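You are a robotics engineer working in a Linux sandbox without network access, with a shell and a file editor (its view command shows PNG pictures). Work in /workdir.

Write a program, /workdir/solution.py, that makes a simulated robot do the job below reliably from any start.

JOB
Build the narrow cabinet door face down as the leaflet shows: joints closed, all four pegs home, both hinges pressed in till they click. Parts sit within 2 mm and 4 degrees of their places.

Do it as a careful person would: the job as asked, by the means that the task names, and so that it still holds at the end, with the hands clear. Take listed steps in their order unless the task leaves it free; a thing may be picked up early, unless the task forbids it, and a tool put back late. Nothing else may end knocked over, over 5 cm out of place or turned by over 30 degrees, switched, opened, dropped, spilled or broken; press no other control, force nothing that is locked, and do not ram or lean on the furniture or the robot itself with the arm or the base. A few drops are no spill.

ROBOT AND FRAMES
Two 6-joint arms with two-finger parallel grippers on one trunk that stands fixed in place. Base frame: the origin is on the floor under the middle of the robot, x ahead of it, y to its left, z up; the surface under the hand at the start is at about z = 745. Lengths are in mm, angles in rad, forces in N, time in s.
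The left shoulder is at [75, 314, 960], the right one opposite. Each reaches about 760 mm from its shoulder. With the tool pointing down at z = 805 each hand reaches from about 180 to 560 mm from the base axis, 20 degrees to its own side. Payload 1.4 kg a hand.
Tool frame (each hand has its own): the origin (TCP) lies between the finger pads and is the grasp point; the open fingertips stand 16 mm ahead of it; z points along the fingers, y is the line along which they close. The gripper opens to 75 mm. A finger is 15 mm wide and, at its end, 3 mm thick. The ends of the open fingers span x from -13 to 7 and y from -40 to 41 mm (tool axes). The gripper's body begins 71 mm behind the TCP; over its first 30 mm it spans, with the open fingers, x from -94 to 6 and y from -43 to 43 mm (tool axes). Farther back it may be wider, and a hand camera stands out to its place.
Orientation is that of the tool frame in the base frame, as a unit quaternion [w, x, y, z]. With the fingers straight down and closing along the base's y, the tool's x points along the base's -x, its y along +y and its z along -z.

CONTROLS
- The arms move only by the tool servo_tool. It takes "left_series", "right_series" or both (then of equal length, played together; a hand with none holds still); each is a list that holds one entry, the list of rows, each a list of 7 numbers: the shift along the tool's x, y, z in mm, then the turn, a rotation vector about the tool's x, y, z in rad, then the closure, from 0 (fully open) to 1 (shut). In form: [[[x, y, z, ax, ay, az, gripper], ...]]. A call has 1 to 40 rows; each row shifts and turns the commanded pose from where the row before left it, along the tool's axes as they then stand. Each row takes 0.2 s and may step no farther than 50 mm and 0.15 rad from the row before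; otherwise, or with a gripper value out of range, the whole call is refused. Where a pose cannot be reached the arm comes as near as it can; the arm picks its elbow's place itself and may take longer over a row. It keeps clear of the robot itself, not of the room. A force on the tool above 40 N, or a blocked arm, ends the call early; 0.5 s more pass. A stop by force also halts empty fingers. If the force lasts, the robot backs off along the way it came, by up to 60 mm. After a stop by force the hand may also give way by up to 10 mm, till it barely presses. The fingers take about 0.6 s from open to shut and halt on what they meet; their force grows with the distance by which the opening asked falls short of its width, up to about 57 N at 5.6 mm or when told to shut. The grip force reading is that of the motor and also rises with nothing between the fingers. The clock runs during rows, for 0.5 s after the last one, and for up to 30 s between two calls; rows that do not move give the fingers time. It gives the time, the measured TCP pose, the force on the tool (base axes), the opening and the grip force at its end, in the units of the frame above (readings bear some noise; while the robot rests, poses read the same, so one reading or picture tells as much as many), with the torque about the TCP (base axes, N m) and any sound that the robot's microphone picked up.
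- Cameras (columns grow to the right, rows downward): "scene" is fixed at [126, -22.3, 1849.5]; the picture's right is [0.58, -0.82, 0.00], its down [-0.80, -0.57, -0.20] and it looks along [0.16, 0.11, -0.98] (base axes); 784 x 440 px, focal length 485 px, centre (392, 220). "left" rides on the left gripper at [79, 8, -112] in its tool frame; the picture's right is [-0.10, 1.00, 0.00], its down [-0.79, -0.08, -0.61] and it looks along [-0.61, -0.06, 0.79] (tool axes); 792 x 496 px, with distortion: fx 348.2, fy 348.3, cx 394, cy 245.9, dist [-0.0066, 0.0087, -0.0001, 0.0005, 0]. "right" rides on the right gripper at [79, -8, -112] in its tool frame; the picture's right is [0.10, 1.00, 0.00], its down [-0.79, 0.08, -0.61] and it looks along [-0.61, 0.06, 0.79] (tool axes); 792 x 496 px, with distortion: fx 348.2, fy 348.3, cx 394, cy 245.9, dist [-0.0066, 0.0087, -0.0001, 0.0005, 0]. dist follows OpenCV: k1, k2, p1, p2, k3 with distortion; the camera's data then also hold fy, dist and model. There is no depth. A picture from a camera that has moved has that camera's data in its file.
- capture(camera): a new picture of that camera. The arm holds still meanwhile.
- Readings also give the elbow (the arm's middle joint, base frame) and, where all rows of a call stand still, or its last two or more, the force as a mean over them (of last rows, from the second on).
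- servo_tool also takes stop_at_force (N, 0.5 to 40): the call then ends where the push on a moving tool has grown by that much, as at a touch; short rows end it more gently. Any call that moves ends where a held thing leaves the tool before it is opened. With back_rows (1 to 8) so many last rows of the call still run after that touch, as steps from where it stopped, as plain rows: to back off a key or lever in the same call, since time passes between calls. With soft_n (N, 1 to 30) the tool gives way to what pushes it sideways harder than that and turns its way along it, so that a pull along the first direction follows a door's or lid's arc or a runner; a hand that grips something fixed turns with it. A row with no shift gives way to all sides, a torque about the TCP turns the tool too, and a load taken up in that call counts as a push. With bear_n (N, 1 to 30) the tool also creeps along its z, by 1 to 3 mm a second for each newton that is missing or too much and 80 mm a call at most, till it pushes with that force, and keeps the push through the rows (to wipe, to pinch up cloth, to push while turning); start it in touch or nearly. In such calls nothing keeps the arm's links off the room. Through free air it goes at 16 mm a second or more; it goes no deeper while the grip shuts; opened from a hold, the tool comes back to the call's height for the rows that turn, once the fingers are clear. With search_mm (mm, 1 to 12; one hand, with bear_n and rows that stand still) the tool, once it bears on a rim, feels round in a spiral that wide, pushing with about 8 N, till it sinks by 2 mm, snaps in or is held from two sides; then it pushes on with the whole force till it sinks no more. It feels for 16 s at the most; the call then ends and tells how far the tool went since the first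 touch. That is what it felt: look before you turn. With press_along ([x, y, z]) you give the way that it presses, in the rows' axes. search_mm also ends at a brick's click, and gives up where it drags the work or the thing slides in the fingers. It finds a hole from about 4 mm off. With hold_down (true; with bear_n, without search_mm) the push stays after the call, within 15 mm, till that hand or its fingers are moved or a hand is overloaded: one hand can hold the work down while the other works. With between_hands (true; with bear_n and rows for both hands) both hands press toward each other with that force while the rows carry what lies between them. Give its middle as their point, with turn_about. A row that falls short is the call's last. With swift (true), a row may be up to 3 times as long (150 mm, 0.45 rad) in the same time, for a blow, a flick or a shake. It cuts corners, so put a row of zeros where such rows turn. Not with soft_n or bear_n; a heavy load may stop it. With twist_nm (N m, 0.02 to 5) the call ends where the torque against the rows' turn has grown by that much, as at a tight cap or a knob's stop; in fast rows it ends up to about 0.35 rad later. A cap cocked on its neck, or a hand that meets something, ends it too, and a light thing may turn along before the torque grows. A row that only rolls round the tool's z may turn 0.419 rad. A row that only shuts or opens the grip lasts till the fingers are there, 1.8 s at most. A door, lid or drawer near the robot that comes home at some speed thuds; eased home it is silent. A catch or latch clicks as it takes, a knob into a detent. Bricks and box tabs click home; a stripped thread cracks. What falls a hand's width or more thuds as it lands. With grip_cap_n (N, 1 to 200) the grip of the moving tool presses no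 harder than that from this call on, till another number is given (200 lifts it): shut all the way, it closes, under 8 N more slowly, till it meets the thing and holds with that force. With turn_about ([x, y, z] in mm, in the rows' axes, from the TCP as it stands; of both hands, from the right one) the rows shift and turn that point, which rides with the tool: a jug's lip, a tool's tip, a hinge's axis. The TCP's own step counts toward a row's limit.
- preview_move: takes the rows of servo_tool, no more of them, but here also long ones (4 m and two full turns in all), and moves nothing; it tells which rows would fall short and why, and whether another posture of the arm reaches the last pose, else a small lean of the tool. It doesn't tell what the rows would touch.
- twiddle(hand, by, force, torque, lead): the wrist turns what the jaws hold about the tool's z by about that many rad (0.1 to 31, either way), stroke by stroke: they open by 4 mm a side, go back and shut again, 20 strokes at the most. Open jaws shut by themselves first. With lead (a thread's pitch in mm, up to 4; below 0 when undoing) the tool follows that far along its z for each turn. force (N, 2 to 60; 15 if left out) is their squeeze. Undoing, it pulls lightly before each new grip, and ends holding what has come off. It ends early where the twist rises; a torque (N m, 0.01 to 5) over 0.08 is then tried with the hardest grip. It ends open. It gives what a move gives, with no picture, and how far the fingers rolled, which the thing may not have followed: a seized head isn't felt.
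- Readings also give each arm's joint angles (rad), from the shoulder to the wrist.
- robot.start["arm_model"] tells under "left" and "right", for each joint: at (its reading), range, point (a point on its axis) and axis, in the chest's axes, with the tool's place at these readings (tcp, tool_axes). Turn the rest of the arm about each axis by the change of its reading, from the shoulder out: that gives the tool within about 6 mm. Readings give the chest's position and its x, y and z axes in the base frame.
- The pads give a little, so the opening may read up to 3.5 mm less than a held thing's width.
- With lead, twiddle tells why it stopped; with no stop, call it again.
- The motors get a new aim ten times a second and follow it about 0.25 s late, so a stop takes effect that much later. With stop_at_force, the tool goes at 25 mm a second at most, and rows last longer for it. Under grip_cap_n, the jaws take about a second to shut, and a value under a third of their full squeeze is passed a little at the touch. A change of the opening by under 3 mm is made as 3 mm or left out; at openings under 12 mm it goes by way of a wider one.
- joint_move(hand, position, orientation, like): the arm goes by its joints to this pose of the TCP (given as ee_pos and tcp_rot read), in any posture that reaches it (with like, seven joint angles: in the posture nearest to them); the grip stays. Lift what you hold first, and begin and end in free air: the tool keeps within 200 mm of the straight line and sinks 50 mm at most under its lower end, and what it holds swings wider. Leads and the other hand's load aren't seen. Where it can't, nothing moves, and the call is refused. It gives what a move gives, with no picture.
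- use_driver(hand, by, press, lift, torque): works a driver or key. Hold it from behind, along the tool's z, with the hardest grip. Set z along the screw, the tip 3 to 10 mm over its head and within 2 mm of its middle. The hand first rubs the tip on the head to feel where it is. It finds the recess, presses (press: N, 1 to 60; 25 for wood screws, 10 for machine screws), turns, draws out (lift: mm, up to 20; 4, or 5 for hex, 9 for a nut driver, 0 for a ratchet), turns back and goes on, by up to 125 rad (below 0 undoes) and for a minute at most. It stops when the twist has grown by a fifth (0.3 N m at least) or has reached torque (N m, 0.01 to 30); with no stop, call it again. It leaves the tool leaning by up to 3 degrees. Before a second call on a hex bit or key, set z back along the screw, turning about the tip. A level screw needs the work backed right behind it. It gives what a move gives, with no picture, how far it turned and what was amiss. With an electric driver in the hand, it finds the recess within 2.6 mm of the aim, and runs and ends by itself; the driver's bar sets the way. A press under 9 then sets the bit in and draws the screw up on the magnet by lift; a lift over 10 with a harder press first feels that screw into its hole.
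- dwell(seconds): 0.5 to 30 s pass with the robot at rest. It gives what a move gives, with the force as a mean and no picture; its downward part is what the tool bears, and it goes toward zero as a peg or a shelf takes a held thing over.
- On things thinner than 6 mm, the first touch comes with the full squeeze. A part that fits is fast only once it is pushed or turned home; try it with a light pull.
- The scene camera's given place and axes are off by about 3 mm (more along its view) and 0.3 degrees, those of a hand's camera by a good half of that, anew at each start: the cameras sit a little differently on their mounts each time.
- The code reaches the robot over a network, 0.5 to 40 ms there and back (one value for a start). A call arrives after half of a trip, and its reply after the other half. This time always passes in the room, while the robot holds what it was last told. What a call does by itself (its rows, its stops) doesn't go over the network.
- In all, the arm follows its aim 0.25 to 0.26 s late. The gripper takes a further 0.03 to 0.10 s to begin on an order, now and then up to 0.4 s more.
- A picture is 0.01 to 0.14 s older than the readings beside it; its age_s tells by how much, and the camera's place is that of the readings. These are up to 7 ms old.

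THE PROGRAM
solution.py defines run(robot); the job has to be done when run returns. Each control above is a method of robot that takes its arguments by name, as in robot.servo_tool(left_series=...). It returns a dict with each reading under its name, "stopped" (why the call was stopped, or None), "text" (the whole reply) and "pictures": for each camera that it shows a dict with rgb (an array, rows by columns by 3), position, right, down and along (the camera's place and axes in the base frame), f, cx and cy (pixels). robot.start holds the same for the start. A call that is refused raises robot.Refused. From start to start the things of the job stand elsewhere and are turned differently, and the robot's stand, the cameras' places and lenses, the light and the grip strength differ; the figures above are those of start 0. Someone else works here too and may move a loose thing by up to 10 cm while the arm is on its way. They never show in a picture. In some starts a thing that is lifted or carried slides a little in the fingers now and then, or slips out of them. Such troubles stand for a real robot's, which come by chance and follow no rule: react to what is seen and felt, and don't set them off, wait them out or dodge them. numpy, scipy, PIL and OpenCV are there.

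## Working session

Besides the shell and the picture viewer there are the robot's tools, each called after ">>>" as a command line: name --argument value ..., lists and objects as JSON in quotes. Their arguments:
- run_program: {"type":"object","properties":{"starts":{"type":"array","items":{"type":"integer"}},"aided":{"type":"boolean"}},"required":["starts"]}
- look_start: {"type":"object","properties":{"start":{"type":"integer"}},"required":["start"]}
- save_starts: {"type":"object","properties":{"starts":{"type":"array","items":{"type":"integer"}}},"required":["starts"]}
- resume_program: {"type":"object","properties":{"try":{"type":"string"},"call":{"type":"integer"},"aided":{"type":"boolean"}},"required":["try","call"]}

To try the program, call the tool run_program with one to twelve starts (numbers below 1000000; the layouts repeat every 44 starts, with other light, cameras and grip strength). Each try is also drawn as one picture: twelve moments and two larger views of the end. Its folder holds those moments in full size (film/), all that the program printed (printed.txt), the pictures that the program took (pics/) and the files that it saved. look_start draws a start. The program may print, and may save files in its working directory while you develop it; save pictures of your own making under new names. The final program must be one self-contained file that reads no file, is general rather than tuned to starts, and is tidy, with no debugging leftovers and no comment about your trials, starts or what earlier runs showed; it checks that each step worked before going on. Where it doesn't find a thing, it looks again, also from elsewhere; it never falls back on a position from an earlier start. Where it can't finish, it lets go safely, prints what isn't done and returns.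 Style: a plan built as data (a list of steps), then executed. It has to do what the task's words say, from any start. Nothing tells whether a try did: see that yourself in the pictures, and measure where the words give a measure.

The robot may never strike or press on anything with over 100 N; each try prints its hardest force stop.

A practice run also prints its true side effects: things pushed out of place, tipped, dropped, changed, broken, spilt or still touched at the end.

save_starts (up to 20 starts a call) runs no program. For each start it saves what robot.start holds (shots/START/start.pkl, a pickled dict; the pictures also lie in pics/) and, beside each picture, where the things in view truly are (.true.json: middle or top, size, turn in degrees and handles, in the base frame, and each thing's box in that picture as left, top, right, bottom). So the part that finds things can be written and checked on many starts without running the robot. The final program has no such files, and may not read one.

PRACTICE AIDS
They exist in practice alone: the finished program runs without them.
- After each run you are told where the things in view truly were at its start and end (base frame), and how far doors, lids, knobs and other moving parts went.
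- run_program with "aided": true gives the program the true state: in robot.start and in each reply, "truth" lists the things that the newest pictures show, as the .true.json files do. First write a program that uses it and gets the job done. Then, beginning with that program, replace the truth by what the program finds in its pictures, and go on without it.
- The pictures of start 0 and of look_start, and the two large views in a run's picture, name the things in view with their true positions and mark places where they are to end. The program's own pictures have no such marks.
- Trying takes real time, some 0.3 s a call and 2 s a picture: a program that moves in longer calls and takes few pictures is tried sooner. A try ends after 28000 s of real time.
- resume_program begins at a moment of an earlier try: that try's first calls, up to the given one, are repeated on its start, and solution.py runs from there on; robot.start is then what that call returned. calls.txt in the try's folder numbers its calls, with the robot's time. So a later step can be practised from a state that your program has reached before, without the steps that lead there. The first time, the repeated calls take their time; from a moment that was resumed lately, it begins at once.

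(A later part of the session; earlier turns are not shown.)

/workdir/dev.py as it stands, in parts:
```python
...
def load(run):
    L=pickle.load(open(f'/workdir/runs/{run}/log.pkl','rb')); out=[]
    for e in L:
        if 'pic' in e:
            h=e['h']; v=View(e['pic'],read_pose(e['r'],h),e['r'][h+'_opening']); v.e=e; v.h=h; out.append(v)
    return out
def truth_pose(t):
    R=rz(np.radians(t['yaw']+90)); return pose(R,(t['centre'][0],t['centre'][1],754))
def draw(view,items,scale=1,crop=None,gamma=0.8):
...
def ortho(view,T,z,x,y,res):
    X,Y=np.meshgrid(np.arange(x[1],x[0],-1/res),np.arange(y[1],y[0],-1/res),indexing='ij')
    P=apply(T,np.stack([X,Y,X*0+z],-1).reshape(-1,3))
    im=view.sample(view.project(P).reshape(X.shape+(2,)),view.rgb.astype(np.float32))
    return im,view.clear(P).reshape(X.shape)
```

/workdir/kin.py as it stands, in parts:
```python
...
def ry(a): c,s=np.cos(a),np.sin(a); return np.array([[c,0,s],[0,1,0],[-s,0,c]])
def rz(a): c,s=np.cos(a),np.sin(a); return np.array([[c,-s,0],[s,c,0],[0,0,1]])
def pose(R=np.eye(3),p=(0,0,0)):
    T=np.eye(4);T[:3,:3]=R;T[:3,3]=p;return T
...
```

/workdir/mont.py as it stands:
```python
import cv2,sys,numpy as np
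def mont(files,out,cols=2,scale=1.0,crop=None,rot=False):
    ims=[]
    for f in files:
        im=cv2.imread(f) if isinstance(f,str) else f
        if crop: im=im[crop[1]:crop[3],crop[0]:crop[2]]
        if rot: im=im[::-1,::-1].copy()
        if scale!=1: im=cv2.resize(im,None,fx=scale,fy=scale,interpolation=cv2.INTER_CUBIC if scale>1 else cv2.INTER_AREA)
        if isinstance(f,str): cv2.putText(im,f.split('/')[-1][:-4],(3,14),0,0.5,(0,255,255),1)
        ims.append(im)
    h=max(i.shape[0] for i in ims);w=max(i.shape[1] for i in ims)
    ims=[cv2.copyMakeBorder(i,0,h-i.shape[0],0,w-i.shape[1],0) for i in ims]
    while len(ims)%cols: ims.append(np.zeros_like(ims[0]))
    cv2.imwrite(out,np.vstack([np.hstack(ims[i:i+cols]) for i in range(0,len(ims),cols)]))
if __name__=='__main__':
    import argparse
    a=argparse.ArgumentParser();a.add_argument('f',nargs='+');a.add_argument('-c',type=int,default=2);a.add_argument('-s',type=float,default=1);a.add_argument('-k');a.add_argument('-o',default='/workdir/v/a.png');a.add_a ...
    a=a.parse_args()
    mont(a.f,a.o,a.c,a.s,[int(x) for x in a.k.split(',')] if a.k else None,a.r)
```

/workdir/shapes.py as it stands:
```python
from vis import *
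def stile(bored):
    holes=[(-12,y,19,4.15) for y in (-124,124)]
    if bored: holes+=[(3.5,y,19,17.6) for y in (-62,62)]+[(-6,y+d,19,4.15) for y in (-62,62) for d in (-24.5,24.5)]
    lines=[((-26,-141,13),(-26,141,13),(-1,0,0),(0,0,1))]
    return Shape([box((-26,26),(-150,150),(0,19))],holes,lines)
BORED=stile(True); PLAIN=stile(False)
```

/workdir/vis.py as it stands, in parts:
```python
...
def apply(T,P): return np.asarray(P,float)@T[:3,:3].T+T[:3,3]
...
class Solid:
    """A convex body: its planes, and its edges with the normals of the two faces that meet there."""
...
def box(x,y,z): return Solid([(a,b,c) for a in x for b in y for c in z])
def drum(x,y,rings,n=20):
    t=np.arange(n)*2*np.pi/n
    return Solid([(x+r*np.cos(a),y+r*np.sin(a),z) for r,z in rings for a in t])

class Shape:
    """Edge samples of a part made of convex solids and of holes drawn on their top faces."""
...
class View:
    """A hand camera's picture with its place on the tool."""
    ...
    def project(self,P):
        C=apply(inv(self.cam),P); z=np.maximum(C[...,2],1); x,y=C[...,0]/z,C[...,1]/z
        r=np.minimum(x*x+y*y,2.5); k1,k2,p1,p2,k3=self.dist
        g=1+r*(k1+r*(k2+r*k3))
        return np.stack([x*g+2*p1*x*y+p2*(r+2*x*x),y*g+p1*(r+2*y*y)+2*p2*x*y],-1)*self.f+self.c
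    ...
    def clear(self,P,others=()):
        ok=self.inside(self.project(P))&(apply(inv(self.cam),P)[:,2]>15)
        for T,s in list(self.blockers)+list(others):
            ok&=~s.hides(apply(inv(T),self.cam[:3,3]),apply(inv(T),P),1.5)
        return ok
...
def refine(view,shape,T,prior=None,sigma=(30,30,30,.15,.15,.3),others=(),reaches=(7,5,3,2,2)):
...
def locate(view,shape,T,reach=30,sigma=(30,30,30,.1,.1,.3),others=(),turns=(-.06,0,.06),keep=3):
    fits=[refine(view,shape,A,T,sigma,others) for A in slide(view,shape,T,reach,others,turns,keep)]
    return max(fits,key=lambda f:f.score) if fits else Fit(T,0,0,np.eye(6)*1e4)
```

```bash
cd /workdir; cat >> shapes.py <<'EOF'
def tenon(s):
    return Solid([(s*x,y*(17-c),9.5+z*(3-d)) for x,c,d in ((24,0,0),(48,0,0),(52,1.5,1.5)) for y in (-1,1) for z in (-1,1)])
RAIL=Shape([box((-24,24),(-26,26),(13,19)),box((-24,24),(-19,26),(6,13)),box((-24,24),(-26,26),(0,6)),tenon(1),tenon(-1)],[(x,0,12.5,4.15) for x in (-38,38)],step=2)
PANEL=Shape([box((-29.5,29.5),(-103,103),(6.5,12))])
EOF
cat > an6.py <<'EOF'
from dev import *
acc={};out=[]
def grid(im,x,y,res,st=10):
    im=im.copy()
    for X in range(int(np.ceil(x[0]/st))*st,int(x[1]),st): r=int(round((x[1]-X)*res)); im[r,::4]=(255,255,0); cv2.putText(im,str(X),(0,r),0,.35,(0,255,255))
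    for Y in range(int(np.ceil(y[0]/st))*st,int(y[1]),st): c=int(round((y[1]-Y)*res)); im[::4,min(c,im.shape[1]-1)]=(255,255,0); cv2.putText(im,str(Y),(c,10),0,.35,(0,255,255))
    return im
for run in ('005_start0','007_start7','007_start31','007_start16'):
    if run[:3]=='005': continue
    for i,v in enumerate(load(run)):
        if v.h!='right' or i<14: continue
        for t in v.e['truth']:
            if t['name']=='door rail':
                T0=truth_pose(t)
                if np.linalg.norm(T0[:3,3]-v.cam[:3,3])>230: continue
                fs=[locate(v,RAIL,T0@pose(rz(a)),40) for a in (0,np.pi)]
                f=max(fs,key=lambda f:f.score)
                print(run,i,t['yaw'],['%.2f'%f.score for f in fs],f.count,'%.2f %.2f'%(f.spread,f.swell))
                if f.score>0.5:
                    for z in (19,12.5):
                        im,m=ortho(v,f.T,z,(-58,58),(-32,32),8); a=acc.setdefault(z,[0,0]);a[0]=a[0]+im*m[...,None];a[1]=a[1]+m[...,None]
                    if len(out)<40:
                        u=v.project(f.T[:3,3]); out.append(draw(v,[(RAIL,f.T,(0,0,255))],2.2,(u[0]-120,u[1]-105,u[0]+120,u[1]+105)))
o=[grid((a[0]/np.maximum(a[1],1))[:,:,::-1].astype(np.uint8),(-58,58),(-32,32),8) for a in acc.values()]
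mont(o+[np.vstack([out[1][:460,:525],out[6][:460,:525]])],'v/a.png',3)
EOF
python3 an6.py
```

```text
Traceback (most recent call last):
  File "/workdir/an6.py", line 18, in <module>
    print(run,i,t['yaw'],['%.2f'%f.score for f in fs],f.count,'%.2f %.2f'%(f.spread,f.swell))
                                                                                    ^^^^^^^
AttributeError: 'Fit' object has no attribute 'swell'
```

View /workdir/v/a.png

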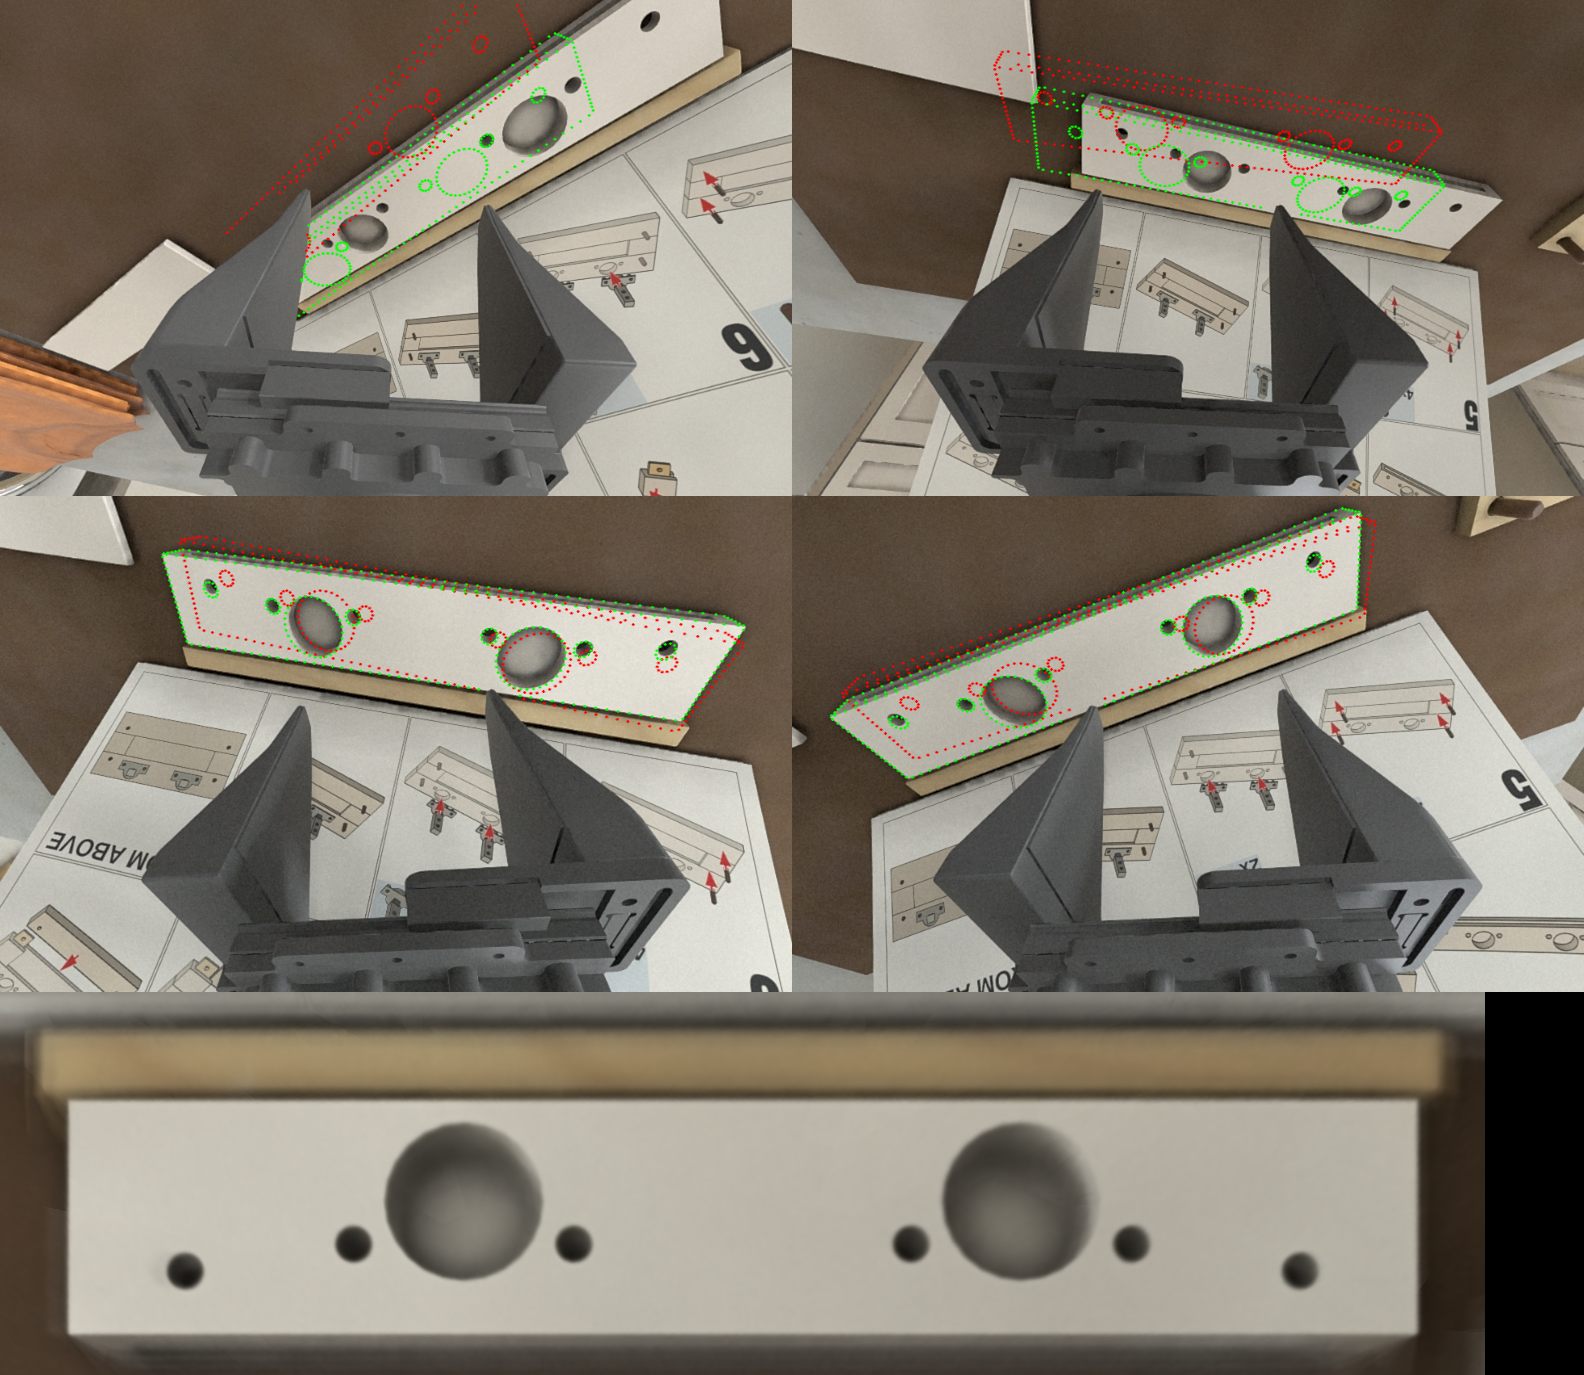

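```bash
cd /workdir; rm v/a.png; sed -i "s/(f.spread,f.swell)/(f.spread,getattr(f,'swell',0))/" an6.py; python3 an6.py
```

```text
007_start7 32 -133.0 ['0.00', '0.00'] 0 0.00 0.00
007_start7 32 80.0 ['0.00', '0.00'] 0 0.00 0.00
007_start7 33 -133.0 ['0.00', '0.00'] 0 0.00 0.00
007_start7 34 80.0 ['0.00', '0.00'] 0 0.00 0.00
007_start7 35 -133.0 ['0.76', '0.73'] 399 0.17 -0.07
007_start7 36 -133.0 ['0.81', '0.79'] 369 0.20 0.16
007_start7 37 -133.0 ['0.85', '0.80'] 358 0.20 -0.05
007_start7 37 80.0 ['0.00', '0.00'] 0 0.00 0.00
007_start7 38 -133.0 ['0.76', '0.73'] 404 0.16 -0.06
007_start7 38 80.0 ['0.00', '0.00'] 0 0.00 0.00
007_start7 39 -133.0 ['0.79', '0.73'] 310 0.20 -0.06
007_start7 39 80.0 ['0.71', '0.67'] 245 0.18 -0.09
007_start7 40 -133.0 ['0.78', '0.73'] 401 0.18 -0.14
007_start7 40 80.0 ['0.82', '0.82'] 317 0.19 0.01
007_start7 41 -133.0 ['0.85', '0.85'] 27 0.11 -0.01
007_start7 41 80.0 ['0.73', '0.71'] 411 0.17 -0.07
007_start7 42 80.0 ['0.63', '0.71'] 388 0.19 -0.03
007_start7 43 80.0 ['0.92', '0.91'] 295 0.18 0.07
007_start31 33 63.0 ['0.00', '0.00'] 0 0.00 0.00
007_start31 33 -156.0 ['0.00', '0.00'] 0 0.00 0.00
007_start31 34 63.0 ['0.00', '0.00'] 0 0.00 0.00
007_start31 35 -156.0 ['0.00', '0.00'] 0 0.00 0.00
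007_start31 36 63.0 ['0.68', '0.73'] 401 0.19 0.02
007_start31 37 63.0 ['0.62', '0.52'] 415 0.27 0.08
007_start31 38 63.0 ['0.70', '0.79'] 314 0.19 -0.01
007_start31 38 -156.0 ['0.00', '0.00'] 0 0.00 0.00
007_start31 39 63.0 ['0.59', '0.50'] 462 0.18 0.07
007_start31 39 -156.0 ['0.00', '0.00'] 0 0.00 0.00
007_start31 40 63.0 ['0.75', '0.79'] 319 0.18 0.04
007_start31 41 -156.0 ['0.86', '0.80'] 369 0.17 0.09
007_start31 42 63.0 ['0.00', '0.00'] 0 0.00 0.00
007_start31 42 -156.0 ['0.76', '0.76'] 320 0.20 0.27
007_start31 43 -156.0 ['0.71', '0.68'] 405 0.19 0.00
007_start31 44 -156.0 ['0.74', '0.75'] 346 0.19 0.18
007_start31 45 -156.0 ['0.86', '0.84'] 306 0.21 0.08
007_start16 31 -91.0 ['0.82', '0.82'] 29 0.13 -0.00Traceback (most recent call last):
  File "/workdir/an6.py", line 23, in <module>
    u=v.project(f.T[:3,3]); out.append(draw(v,[(RAIL,f.T,(0,0,255))],2.2,(u[0]-120,u[1]-105,u[0]+120,u[1]+105)))
                                       ~~~~^^^^^^^^^^^^^^^^^^^^^^^^^^^^^^^^^^^^^^^^^^^^^^^^^^^^^^^^^^^^^^^^^^^^
  File "/workdir/dev.py", line 18, in draw
    im=cv2.resize(im,None,fx=scale,fy=scale,interpolation=cv2.INTER_CUBIC)
cv2.error: OpenCV(4.12.0) /io/opencv/modules/imgproc/src/resize.cpp:4208: error: (-215:Assertion failed) !ssize.empty() in function 'resize'
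```

```bash
cd /workdir; sed -i "s/if f.score>0.5:/if f.score>0.65 and f.count>200:/; s/^                print(run/                0 and print(run/" an6.py; python3 an6.py
```

```text
(no output)
```

View /workdir/v/a.png

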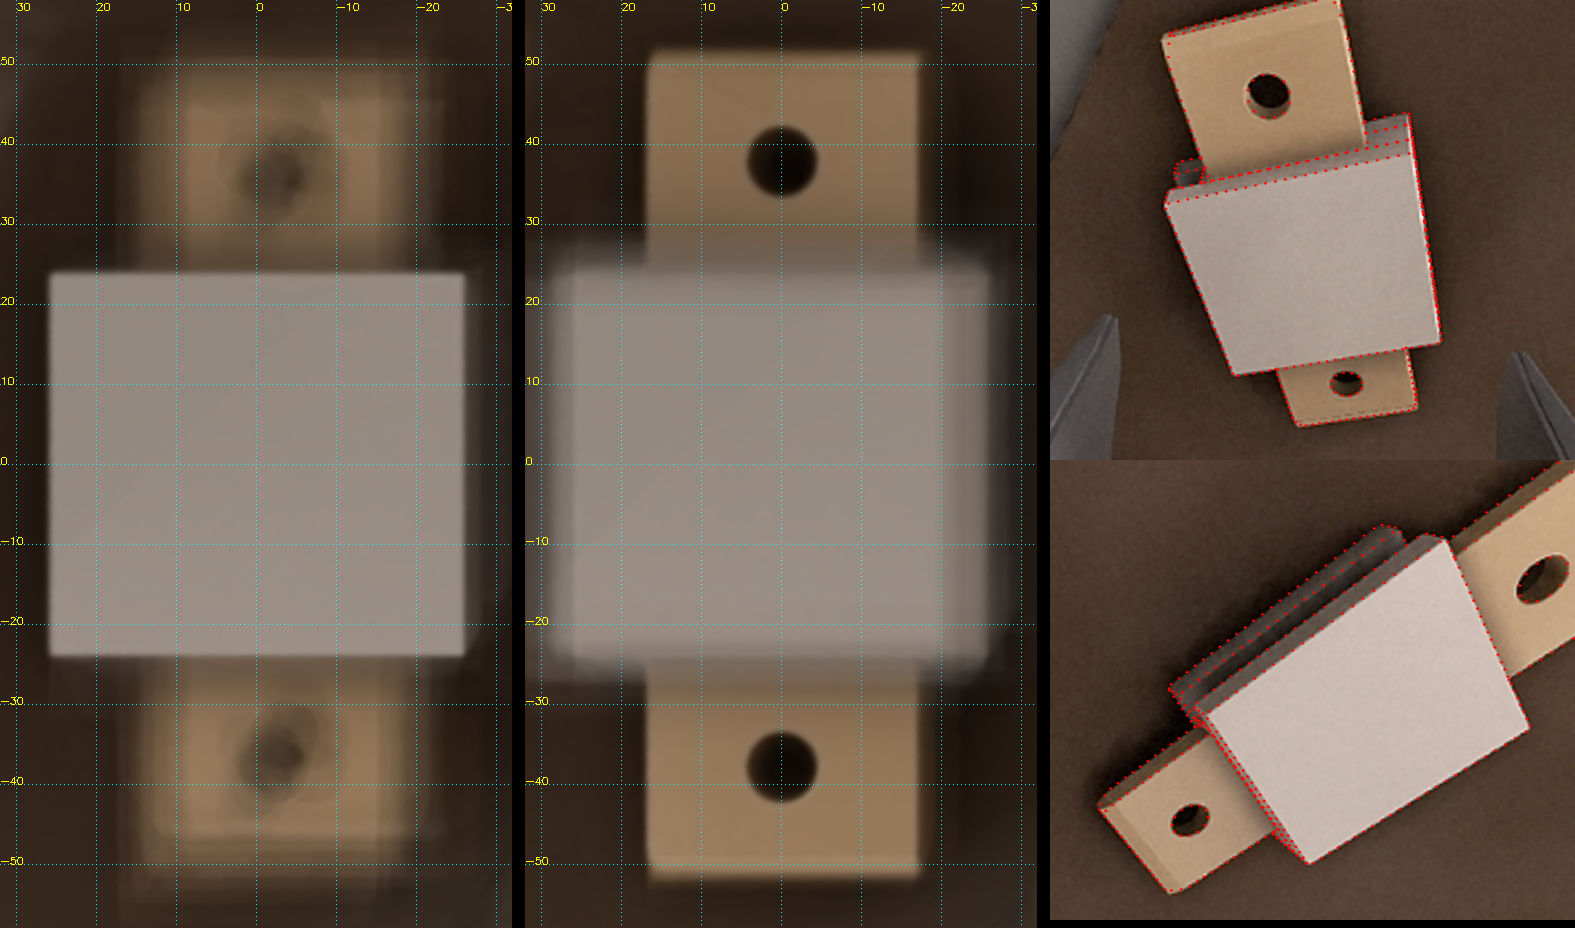

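```bash
cd /workdir; cat > an7.py <<'EOF'
from dev import *
import json
from an6g import grid
acc={}
for run in ('006_start12','006_start27'):
  for v in load(run):
    t=[t for t in v.e['truth'] if t['name']=='bored stile']
    if not t or v.h!='left': continue
    f=locate(v,BORED,truth_pose(t[0]),40)
    if f.score<0.75: continue
    for key,z,x,y in (('blk',10,(-80,30),(205,310)),('blk12',12,(-80,30),(205,310)),('blk14',14,(-80,30),(205,310)),('fence',14,(-30,75),(100,225)),('blk8',8,(-80,30),(205,310))):
        im,m=ortho(v,f.T,z,x,y,3.5); a=acc.setdefault(key,[0,0,x,y]);a[0]=a[0]+im*m[...,None];a[1]=a[1]+m[...,None]
o=[grid((a[0]/np.maximum(a[1],1))[:,:,::-1].astype(np.uint8),a[2],a[3],3.5) for a in acc.values()]
# shelf from scene camera
for s in (3,8):
    st=pickle.load(open(f'shots/{s}/start.pkl','rb')); v=View(st['pictures']['scene'],None,0)
    im,m=ortho(v,np.eye(4),893,(-100,300),(0,500),1); o.append(grid(im[:,:,::-1].astype(np.uint8)*2,(-100,300),(0,500),1,50))
mont(o,'v/a.png',4)
EOF
sed -n '3,7p' an6.py > an6g.py; sed -i '1i import numpy as np,cv2' an6g.py; python3 an7.py
```

```text
Traceback (most recent call last):
  File "/workdir/an7.py", line 13, in <module>
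    o=[grid((a[0]/np.maximum(a[1],1))[:,:,::-1].astype(np.uint8),a[2],a[3],3.5) for a in acc.values()]
       ~~~~^^^^^^^^^^^^^^^^^^^^^^^^^^^^^^^^^^^^^^^^^^^^^^^^^^^^^^^^^^^^^^^^^^^^
  File "/workdir/an6g.py", line 4, in grid
    for X in range(int(np.ceil(x[0]/st))*st,int(x[1]),st): r=int(round((x[1]-X)*res)); im[r,::4]=(255,255,0); cv2.putText(im,str(X),(0,r),0,.35,(0,255,255))
                                                                                       ~~^^^^^^^
IndexError: index 385 is out of bounds for axis 0 with size 385
```

View /workdir/v/a.png

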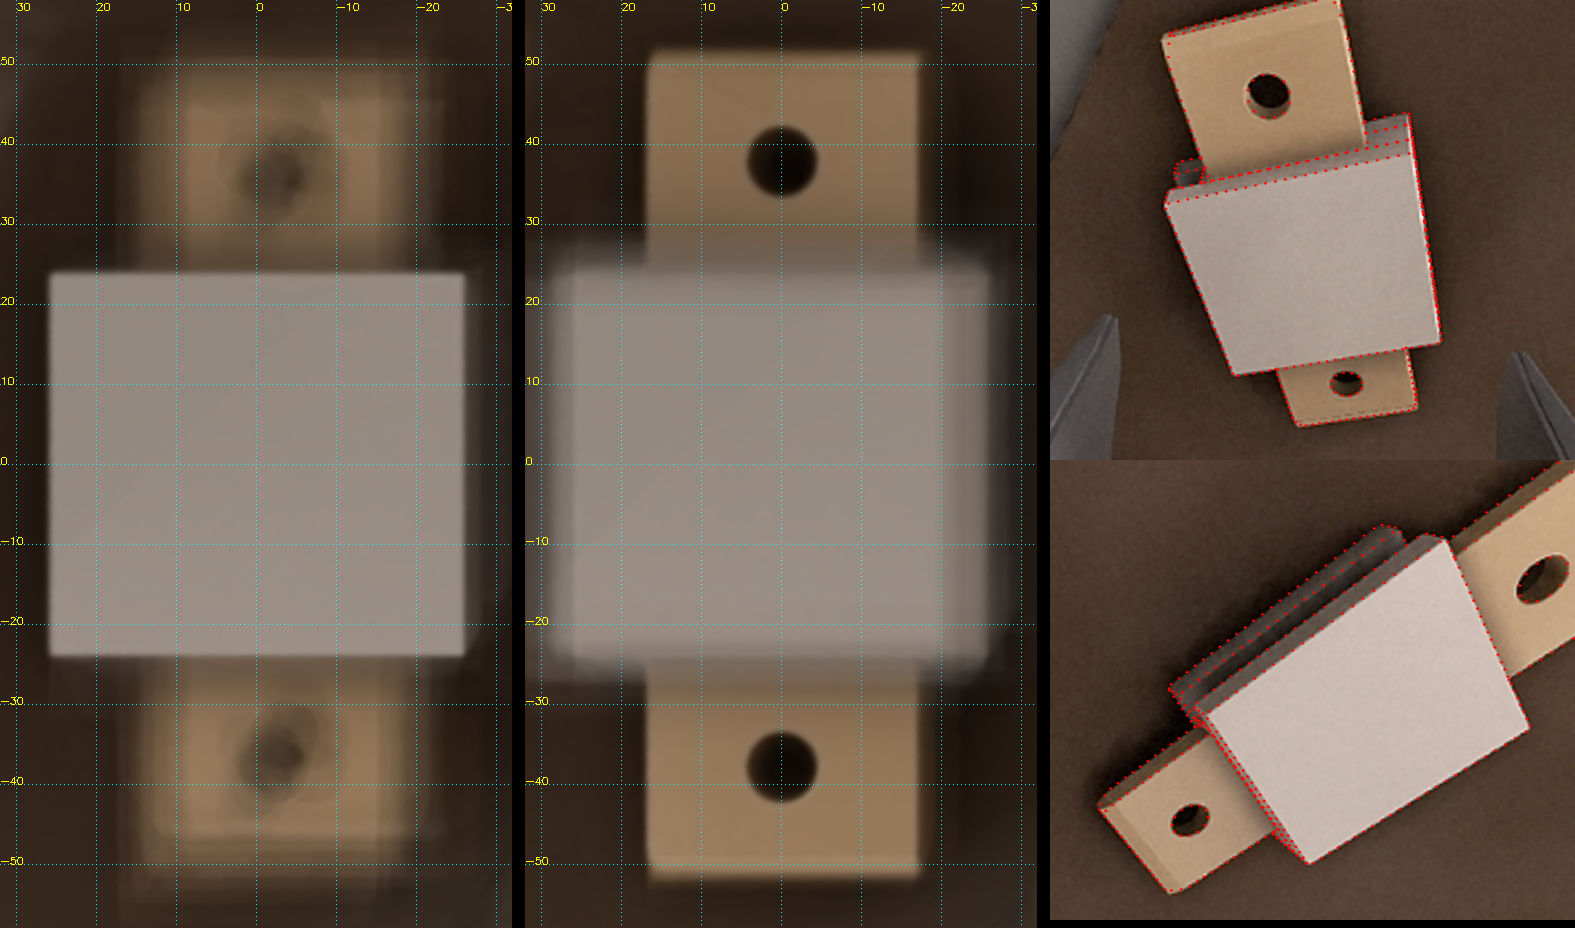

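```bash
cd /workdir; rm -f v/a.png; sed -i 's/im\[r,::4\]/im[min(r,len(im)-1),::4]/' an6g.py; python3 an7.py
```

```text
(no output)
```

View /workdir/v/a.png

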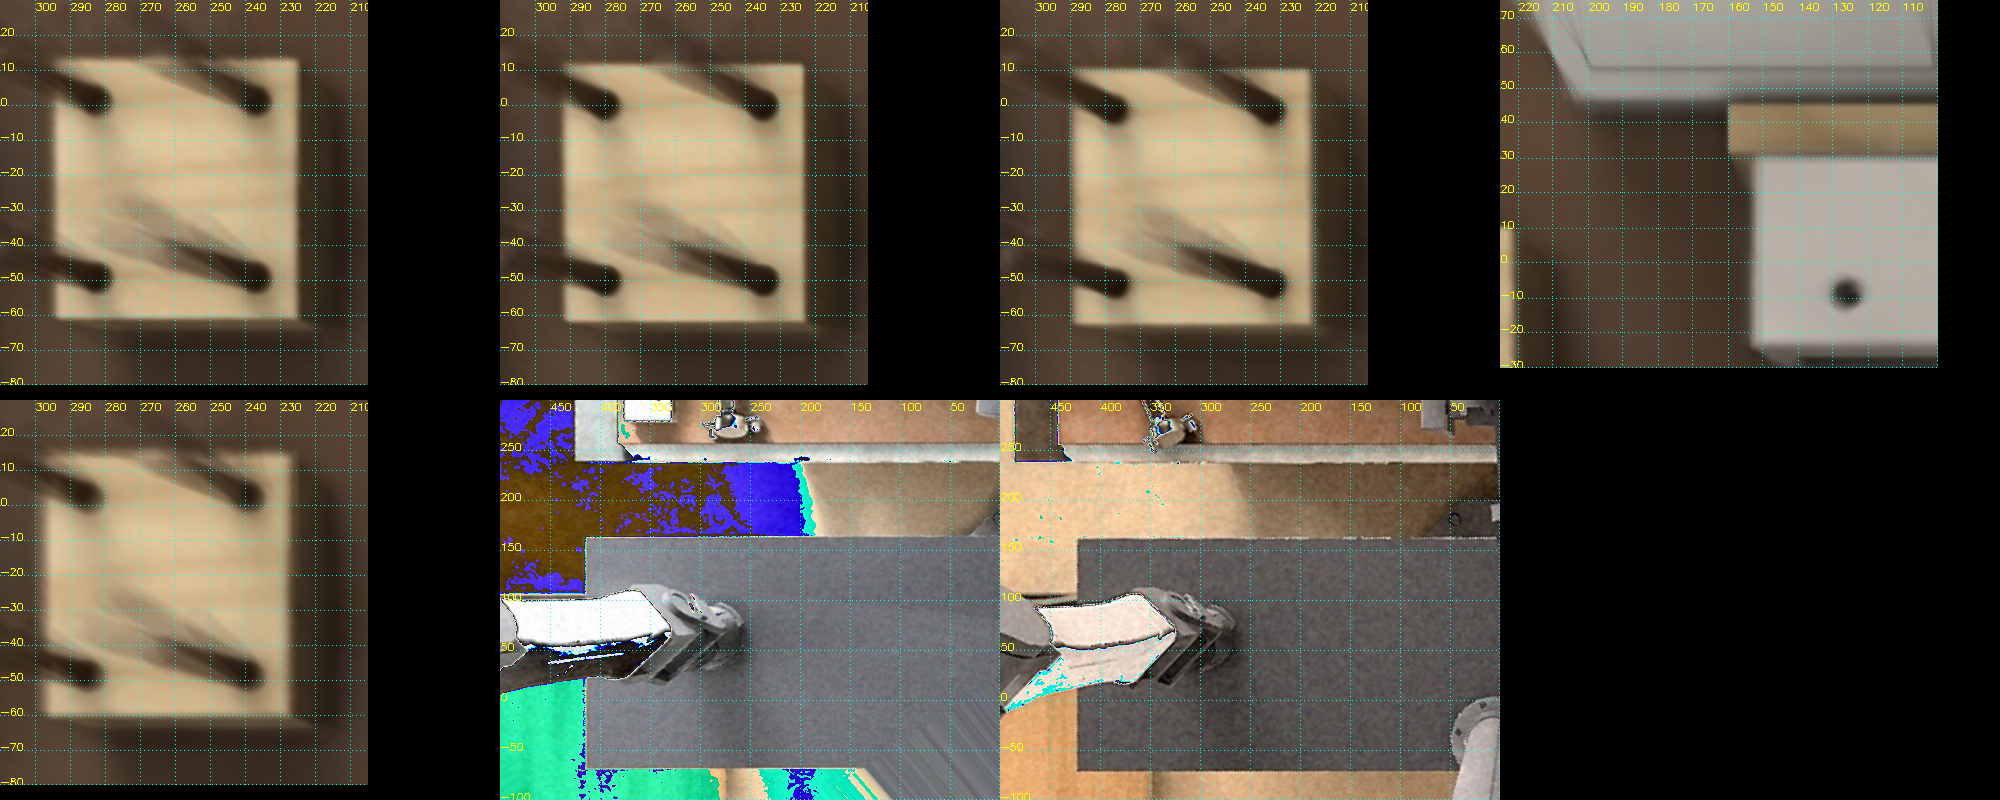

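```bash
cd /workdir; rm -f v/a.png; cat > an8.py <<'EOF'
from dev import *
P=dict(r=17.4,r0=15.5,zc=2.0,zf=11.5,tf=1.5,rr=18.0,f0=-18.,f1=0.,fy=32.,dx=-9.5,dr=4.,dz=1.,dr0=2.5,dc=2.5,n0=-4.,n1=5.,ny=5.5,az=24.,a0=-6.,a1=7.,ay=7.5,top=72.)
def hinge(p):
    g=lambda k:p[k]
    S=[drum(0,0,[(g('r0'),0),(g('r'),g('zc')),(g('r'),g('zf'))],24),drum(0,0,[(g('rr'),g('zf')),(g('rr'),g('zf')+g('tf'))],24),
       box((g('f0'),g('f1')),(-g('fy'),g('fy')),(g('zf'),g('zf')+g('tf'))),box((g('n0'),g('n1')),(-g('ny'),g('ny')),(g('zf'),g('az'))),box((g('a0'),g('a1')),(-g('ay'),g('ay')),(g('az'),g('top')))]
    S+=[drum(g('dx'),y,[(g('dr0'),g('dz')),(g('dr'),g('dz')+g('dc')),(g('dr'),g('zf'))],10) for y in (-24.5,24.5)]
    return Shape(S,step=2,bright=False)
def hpose(t):
    R=rz(np.radians(t['yaw']+90))@ry(-np.radians(t['tilt'])); return pose(R,np.array(t['centre'])-R@(-.3,0,36))
if __name__=='__main__':
  H=hinge(P); obs=[]
  for run in ('007_start7','007_start31','007_start16'):
    for i,v in enumerate(load(run)):
        if v.h!='left' or i<14: continue
        for t in v.e['truth']:
            if 'hinge' in t['name']:
                T0=hpose(t)
                if np.linalg.norm(T0[:3,3]-v.cam[:3,3])>260 or not v.clear(apply(T0,H.corners)).all(): continue
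                f=locate(v,H,T0,36,sigma=(10,10,10,.04,.04,.04))
                if f.score>0.35: obs.append([v,f.T,T0,t['tilt'],f.score])
  print(len(obs),np.array([o[4] for o in obs]),[o[3] for o in obs])
  obs=[o for o in obs if o[3]<5][::2]+[o for o in obs if o[3]>5][::2]
  def total(p,upd=False):
    H=hinge(p);s=0
    for o in obs:
        f=refine(o[0],H,o[1],sigma=(10,10,10,.04,.04,.04),reaches=(3,2) if upd else (2,)); s+=f.score
        if upd:o[1]=f.T
    return s/len(obs)
  for rnd,st in enumerate((1,1,0.5,0.25)):
    best=total(P,True)
    for k in P:
        if k in('top','dx','fy','r'): continue
        for d in (st,-st):
            while True:
                Q=dict(P);Q[k]+=d
                if Q['tf']<0.7 or Q['dr0']<0.6 or Q['zc']<0.3 or Q['dc']<.3: break
                s=total(Q)
                if s>best+0.0005: best,P=s,Q
                else: break
    print(best,P)
  H=hinge(P);out=[]
  for o in obs[::max(1,len(obs)//8)][:8]:
    u=o[0].project(apply(o[1],(0,0,30))); out.append(draw(o[0],[(H,o[1],(0,0,255))],2.6,(u[0]-75,u[1]-75,u[0]+75,u[1]+75)))
  mont(out,'v/a.png',4)
EOF
time python3 an8.py
```

```text
29 [0.53 0.52 0.49 0.49 0.49 0.51 0.49 0.49 0.56 0.55 0.57 0.45 0.63 0.57 0.62 0.49 0.55 0.61 0.5  0.51 0.49 0.55 0.63 0.5  0.48 0.51 0.57 0.59 0.5 ] [105, 105, 105, 105, 105, 105, 105, 105, 105, 105, 105, 105, 105, 105, 105, 105, 105, 105, 105, 105, 105, 105, 96, 96, 96, 96, 96, 96, 96]
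0.5559810951439733 {'r': 17.4, 'r0': 15.5, 'zc': 2.0, 'zf': 11.5, 'tf': 1.5, 'rr': 18.0, 'f0': -18.0, 'f1': 0.0, 'fy': 32.0, 'dx': -9.5, 'dr': 4.0, 'dz': 0.0, 'dr0': 1.5, 'dc': 2.5, 'n0': -4.0, 'n1': 6.0, 'ny': 5.5, 'az': 24.0, 'a0': -6.0, 'a1': 7.0, 'ay': 7.5, 'top': 72.0}
0.5565252036117182 {'r': 17.4, 'r0': 15.5, 'zc': 2.0, 'zf': 11.5, 'tf': 1.5, 'rr': 18.0, 'f0': -18.0, 'f1': 0.0, 'fy': 32.0, 'dx': -9.5, 'dr': 4.0, 'dz': 0.0, 'dr0': 1.5, 'dc': 2.5, 'n0': -4.0, 'n1': 6.0, 'ny': 5.5, 'az': 24.0, 'a0': -6.0, 'a1': 7.0, 'ay': 7.5, 'top': 72.0}
0.5838572006838629 {'r': 17.4, 'r0': 16.0, 'zc': 2.0, 'zf': 12.0, 'tf': 1.0, 'rr': 18.0, 'f0': -18.0, 'f1': 0.5, 'fy': 32.0, 'dx': -9.5, 'dr': 4.0, 'dz': 0.5, 'dr0': 1.5, 'dc': 2.5, 'n0': -4.0, 'n1': 6.5, 'ny': 5.5, 'az': 23.5, 'a0': -6.0, 'a1': 7.5, 'ay': 8.0, 'top': 72.0}
0.6119652306324274 {'r': 17.4, 'r0': 16.0, 'zc': 2.25, 'zf': 12.25, 'tf': 0.75, 'rr': 18.0, 'f0': -18.25, 'f1': 0.5, 'fy': 32.0, 'dx': -9.5, 'dr': 4.25, 'dz': 0.5, 'dr0': 1.5, 'dc': 2.75, 'n0': -4.0, 'n1': 6.5, 'ny': 5.5, 'az': 23.5, 'a0': -5.25, 'a1': 7.75, 'ay': 8.0, 'top': 72.0}
real	0m14.303s
user	0m14.090s
sys	0m0.363s
```

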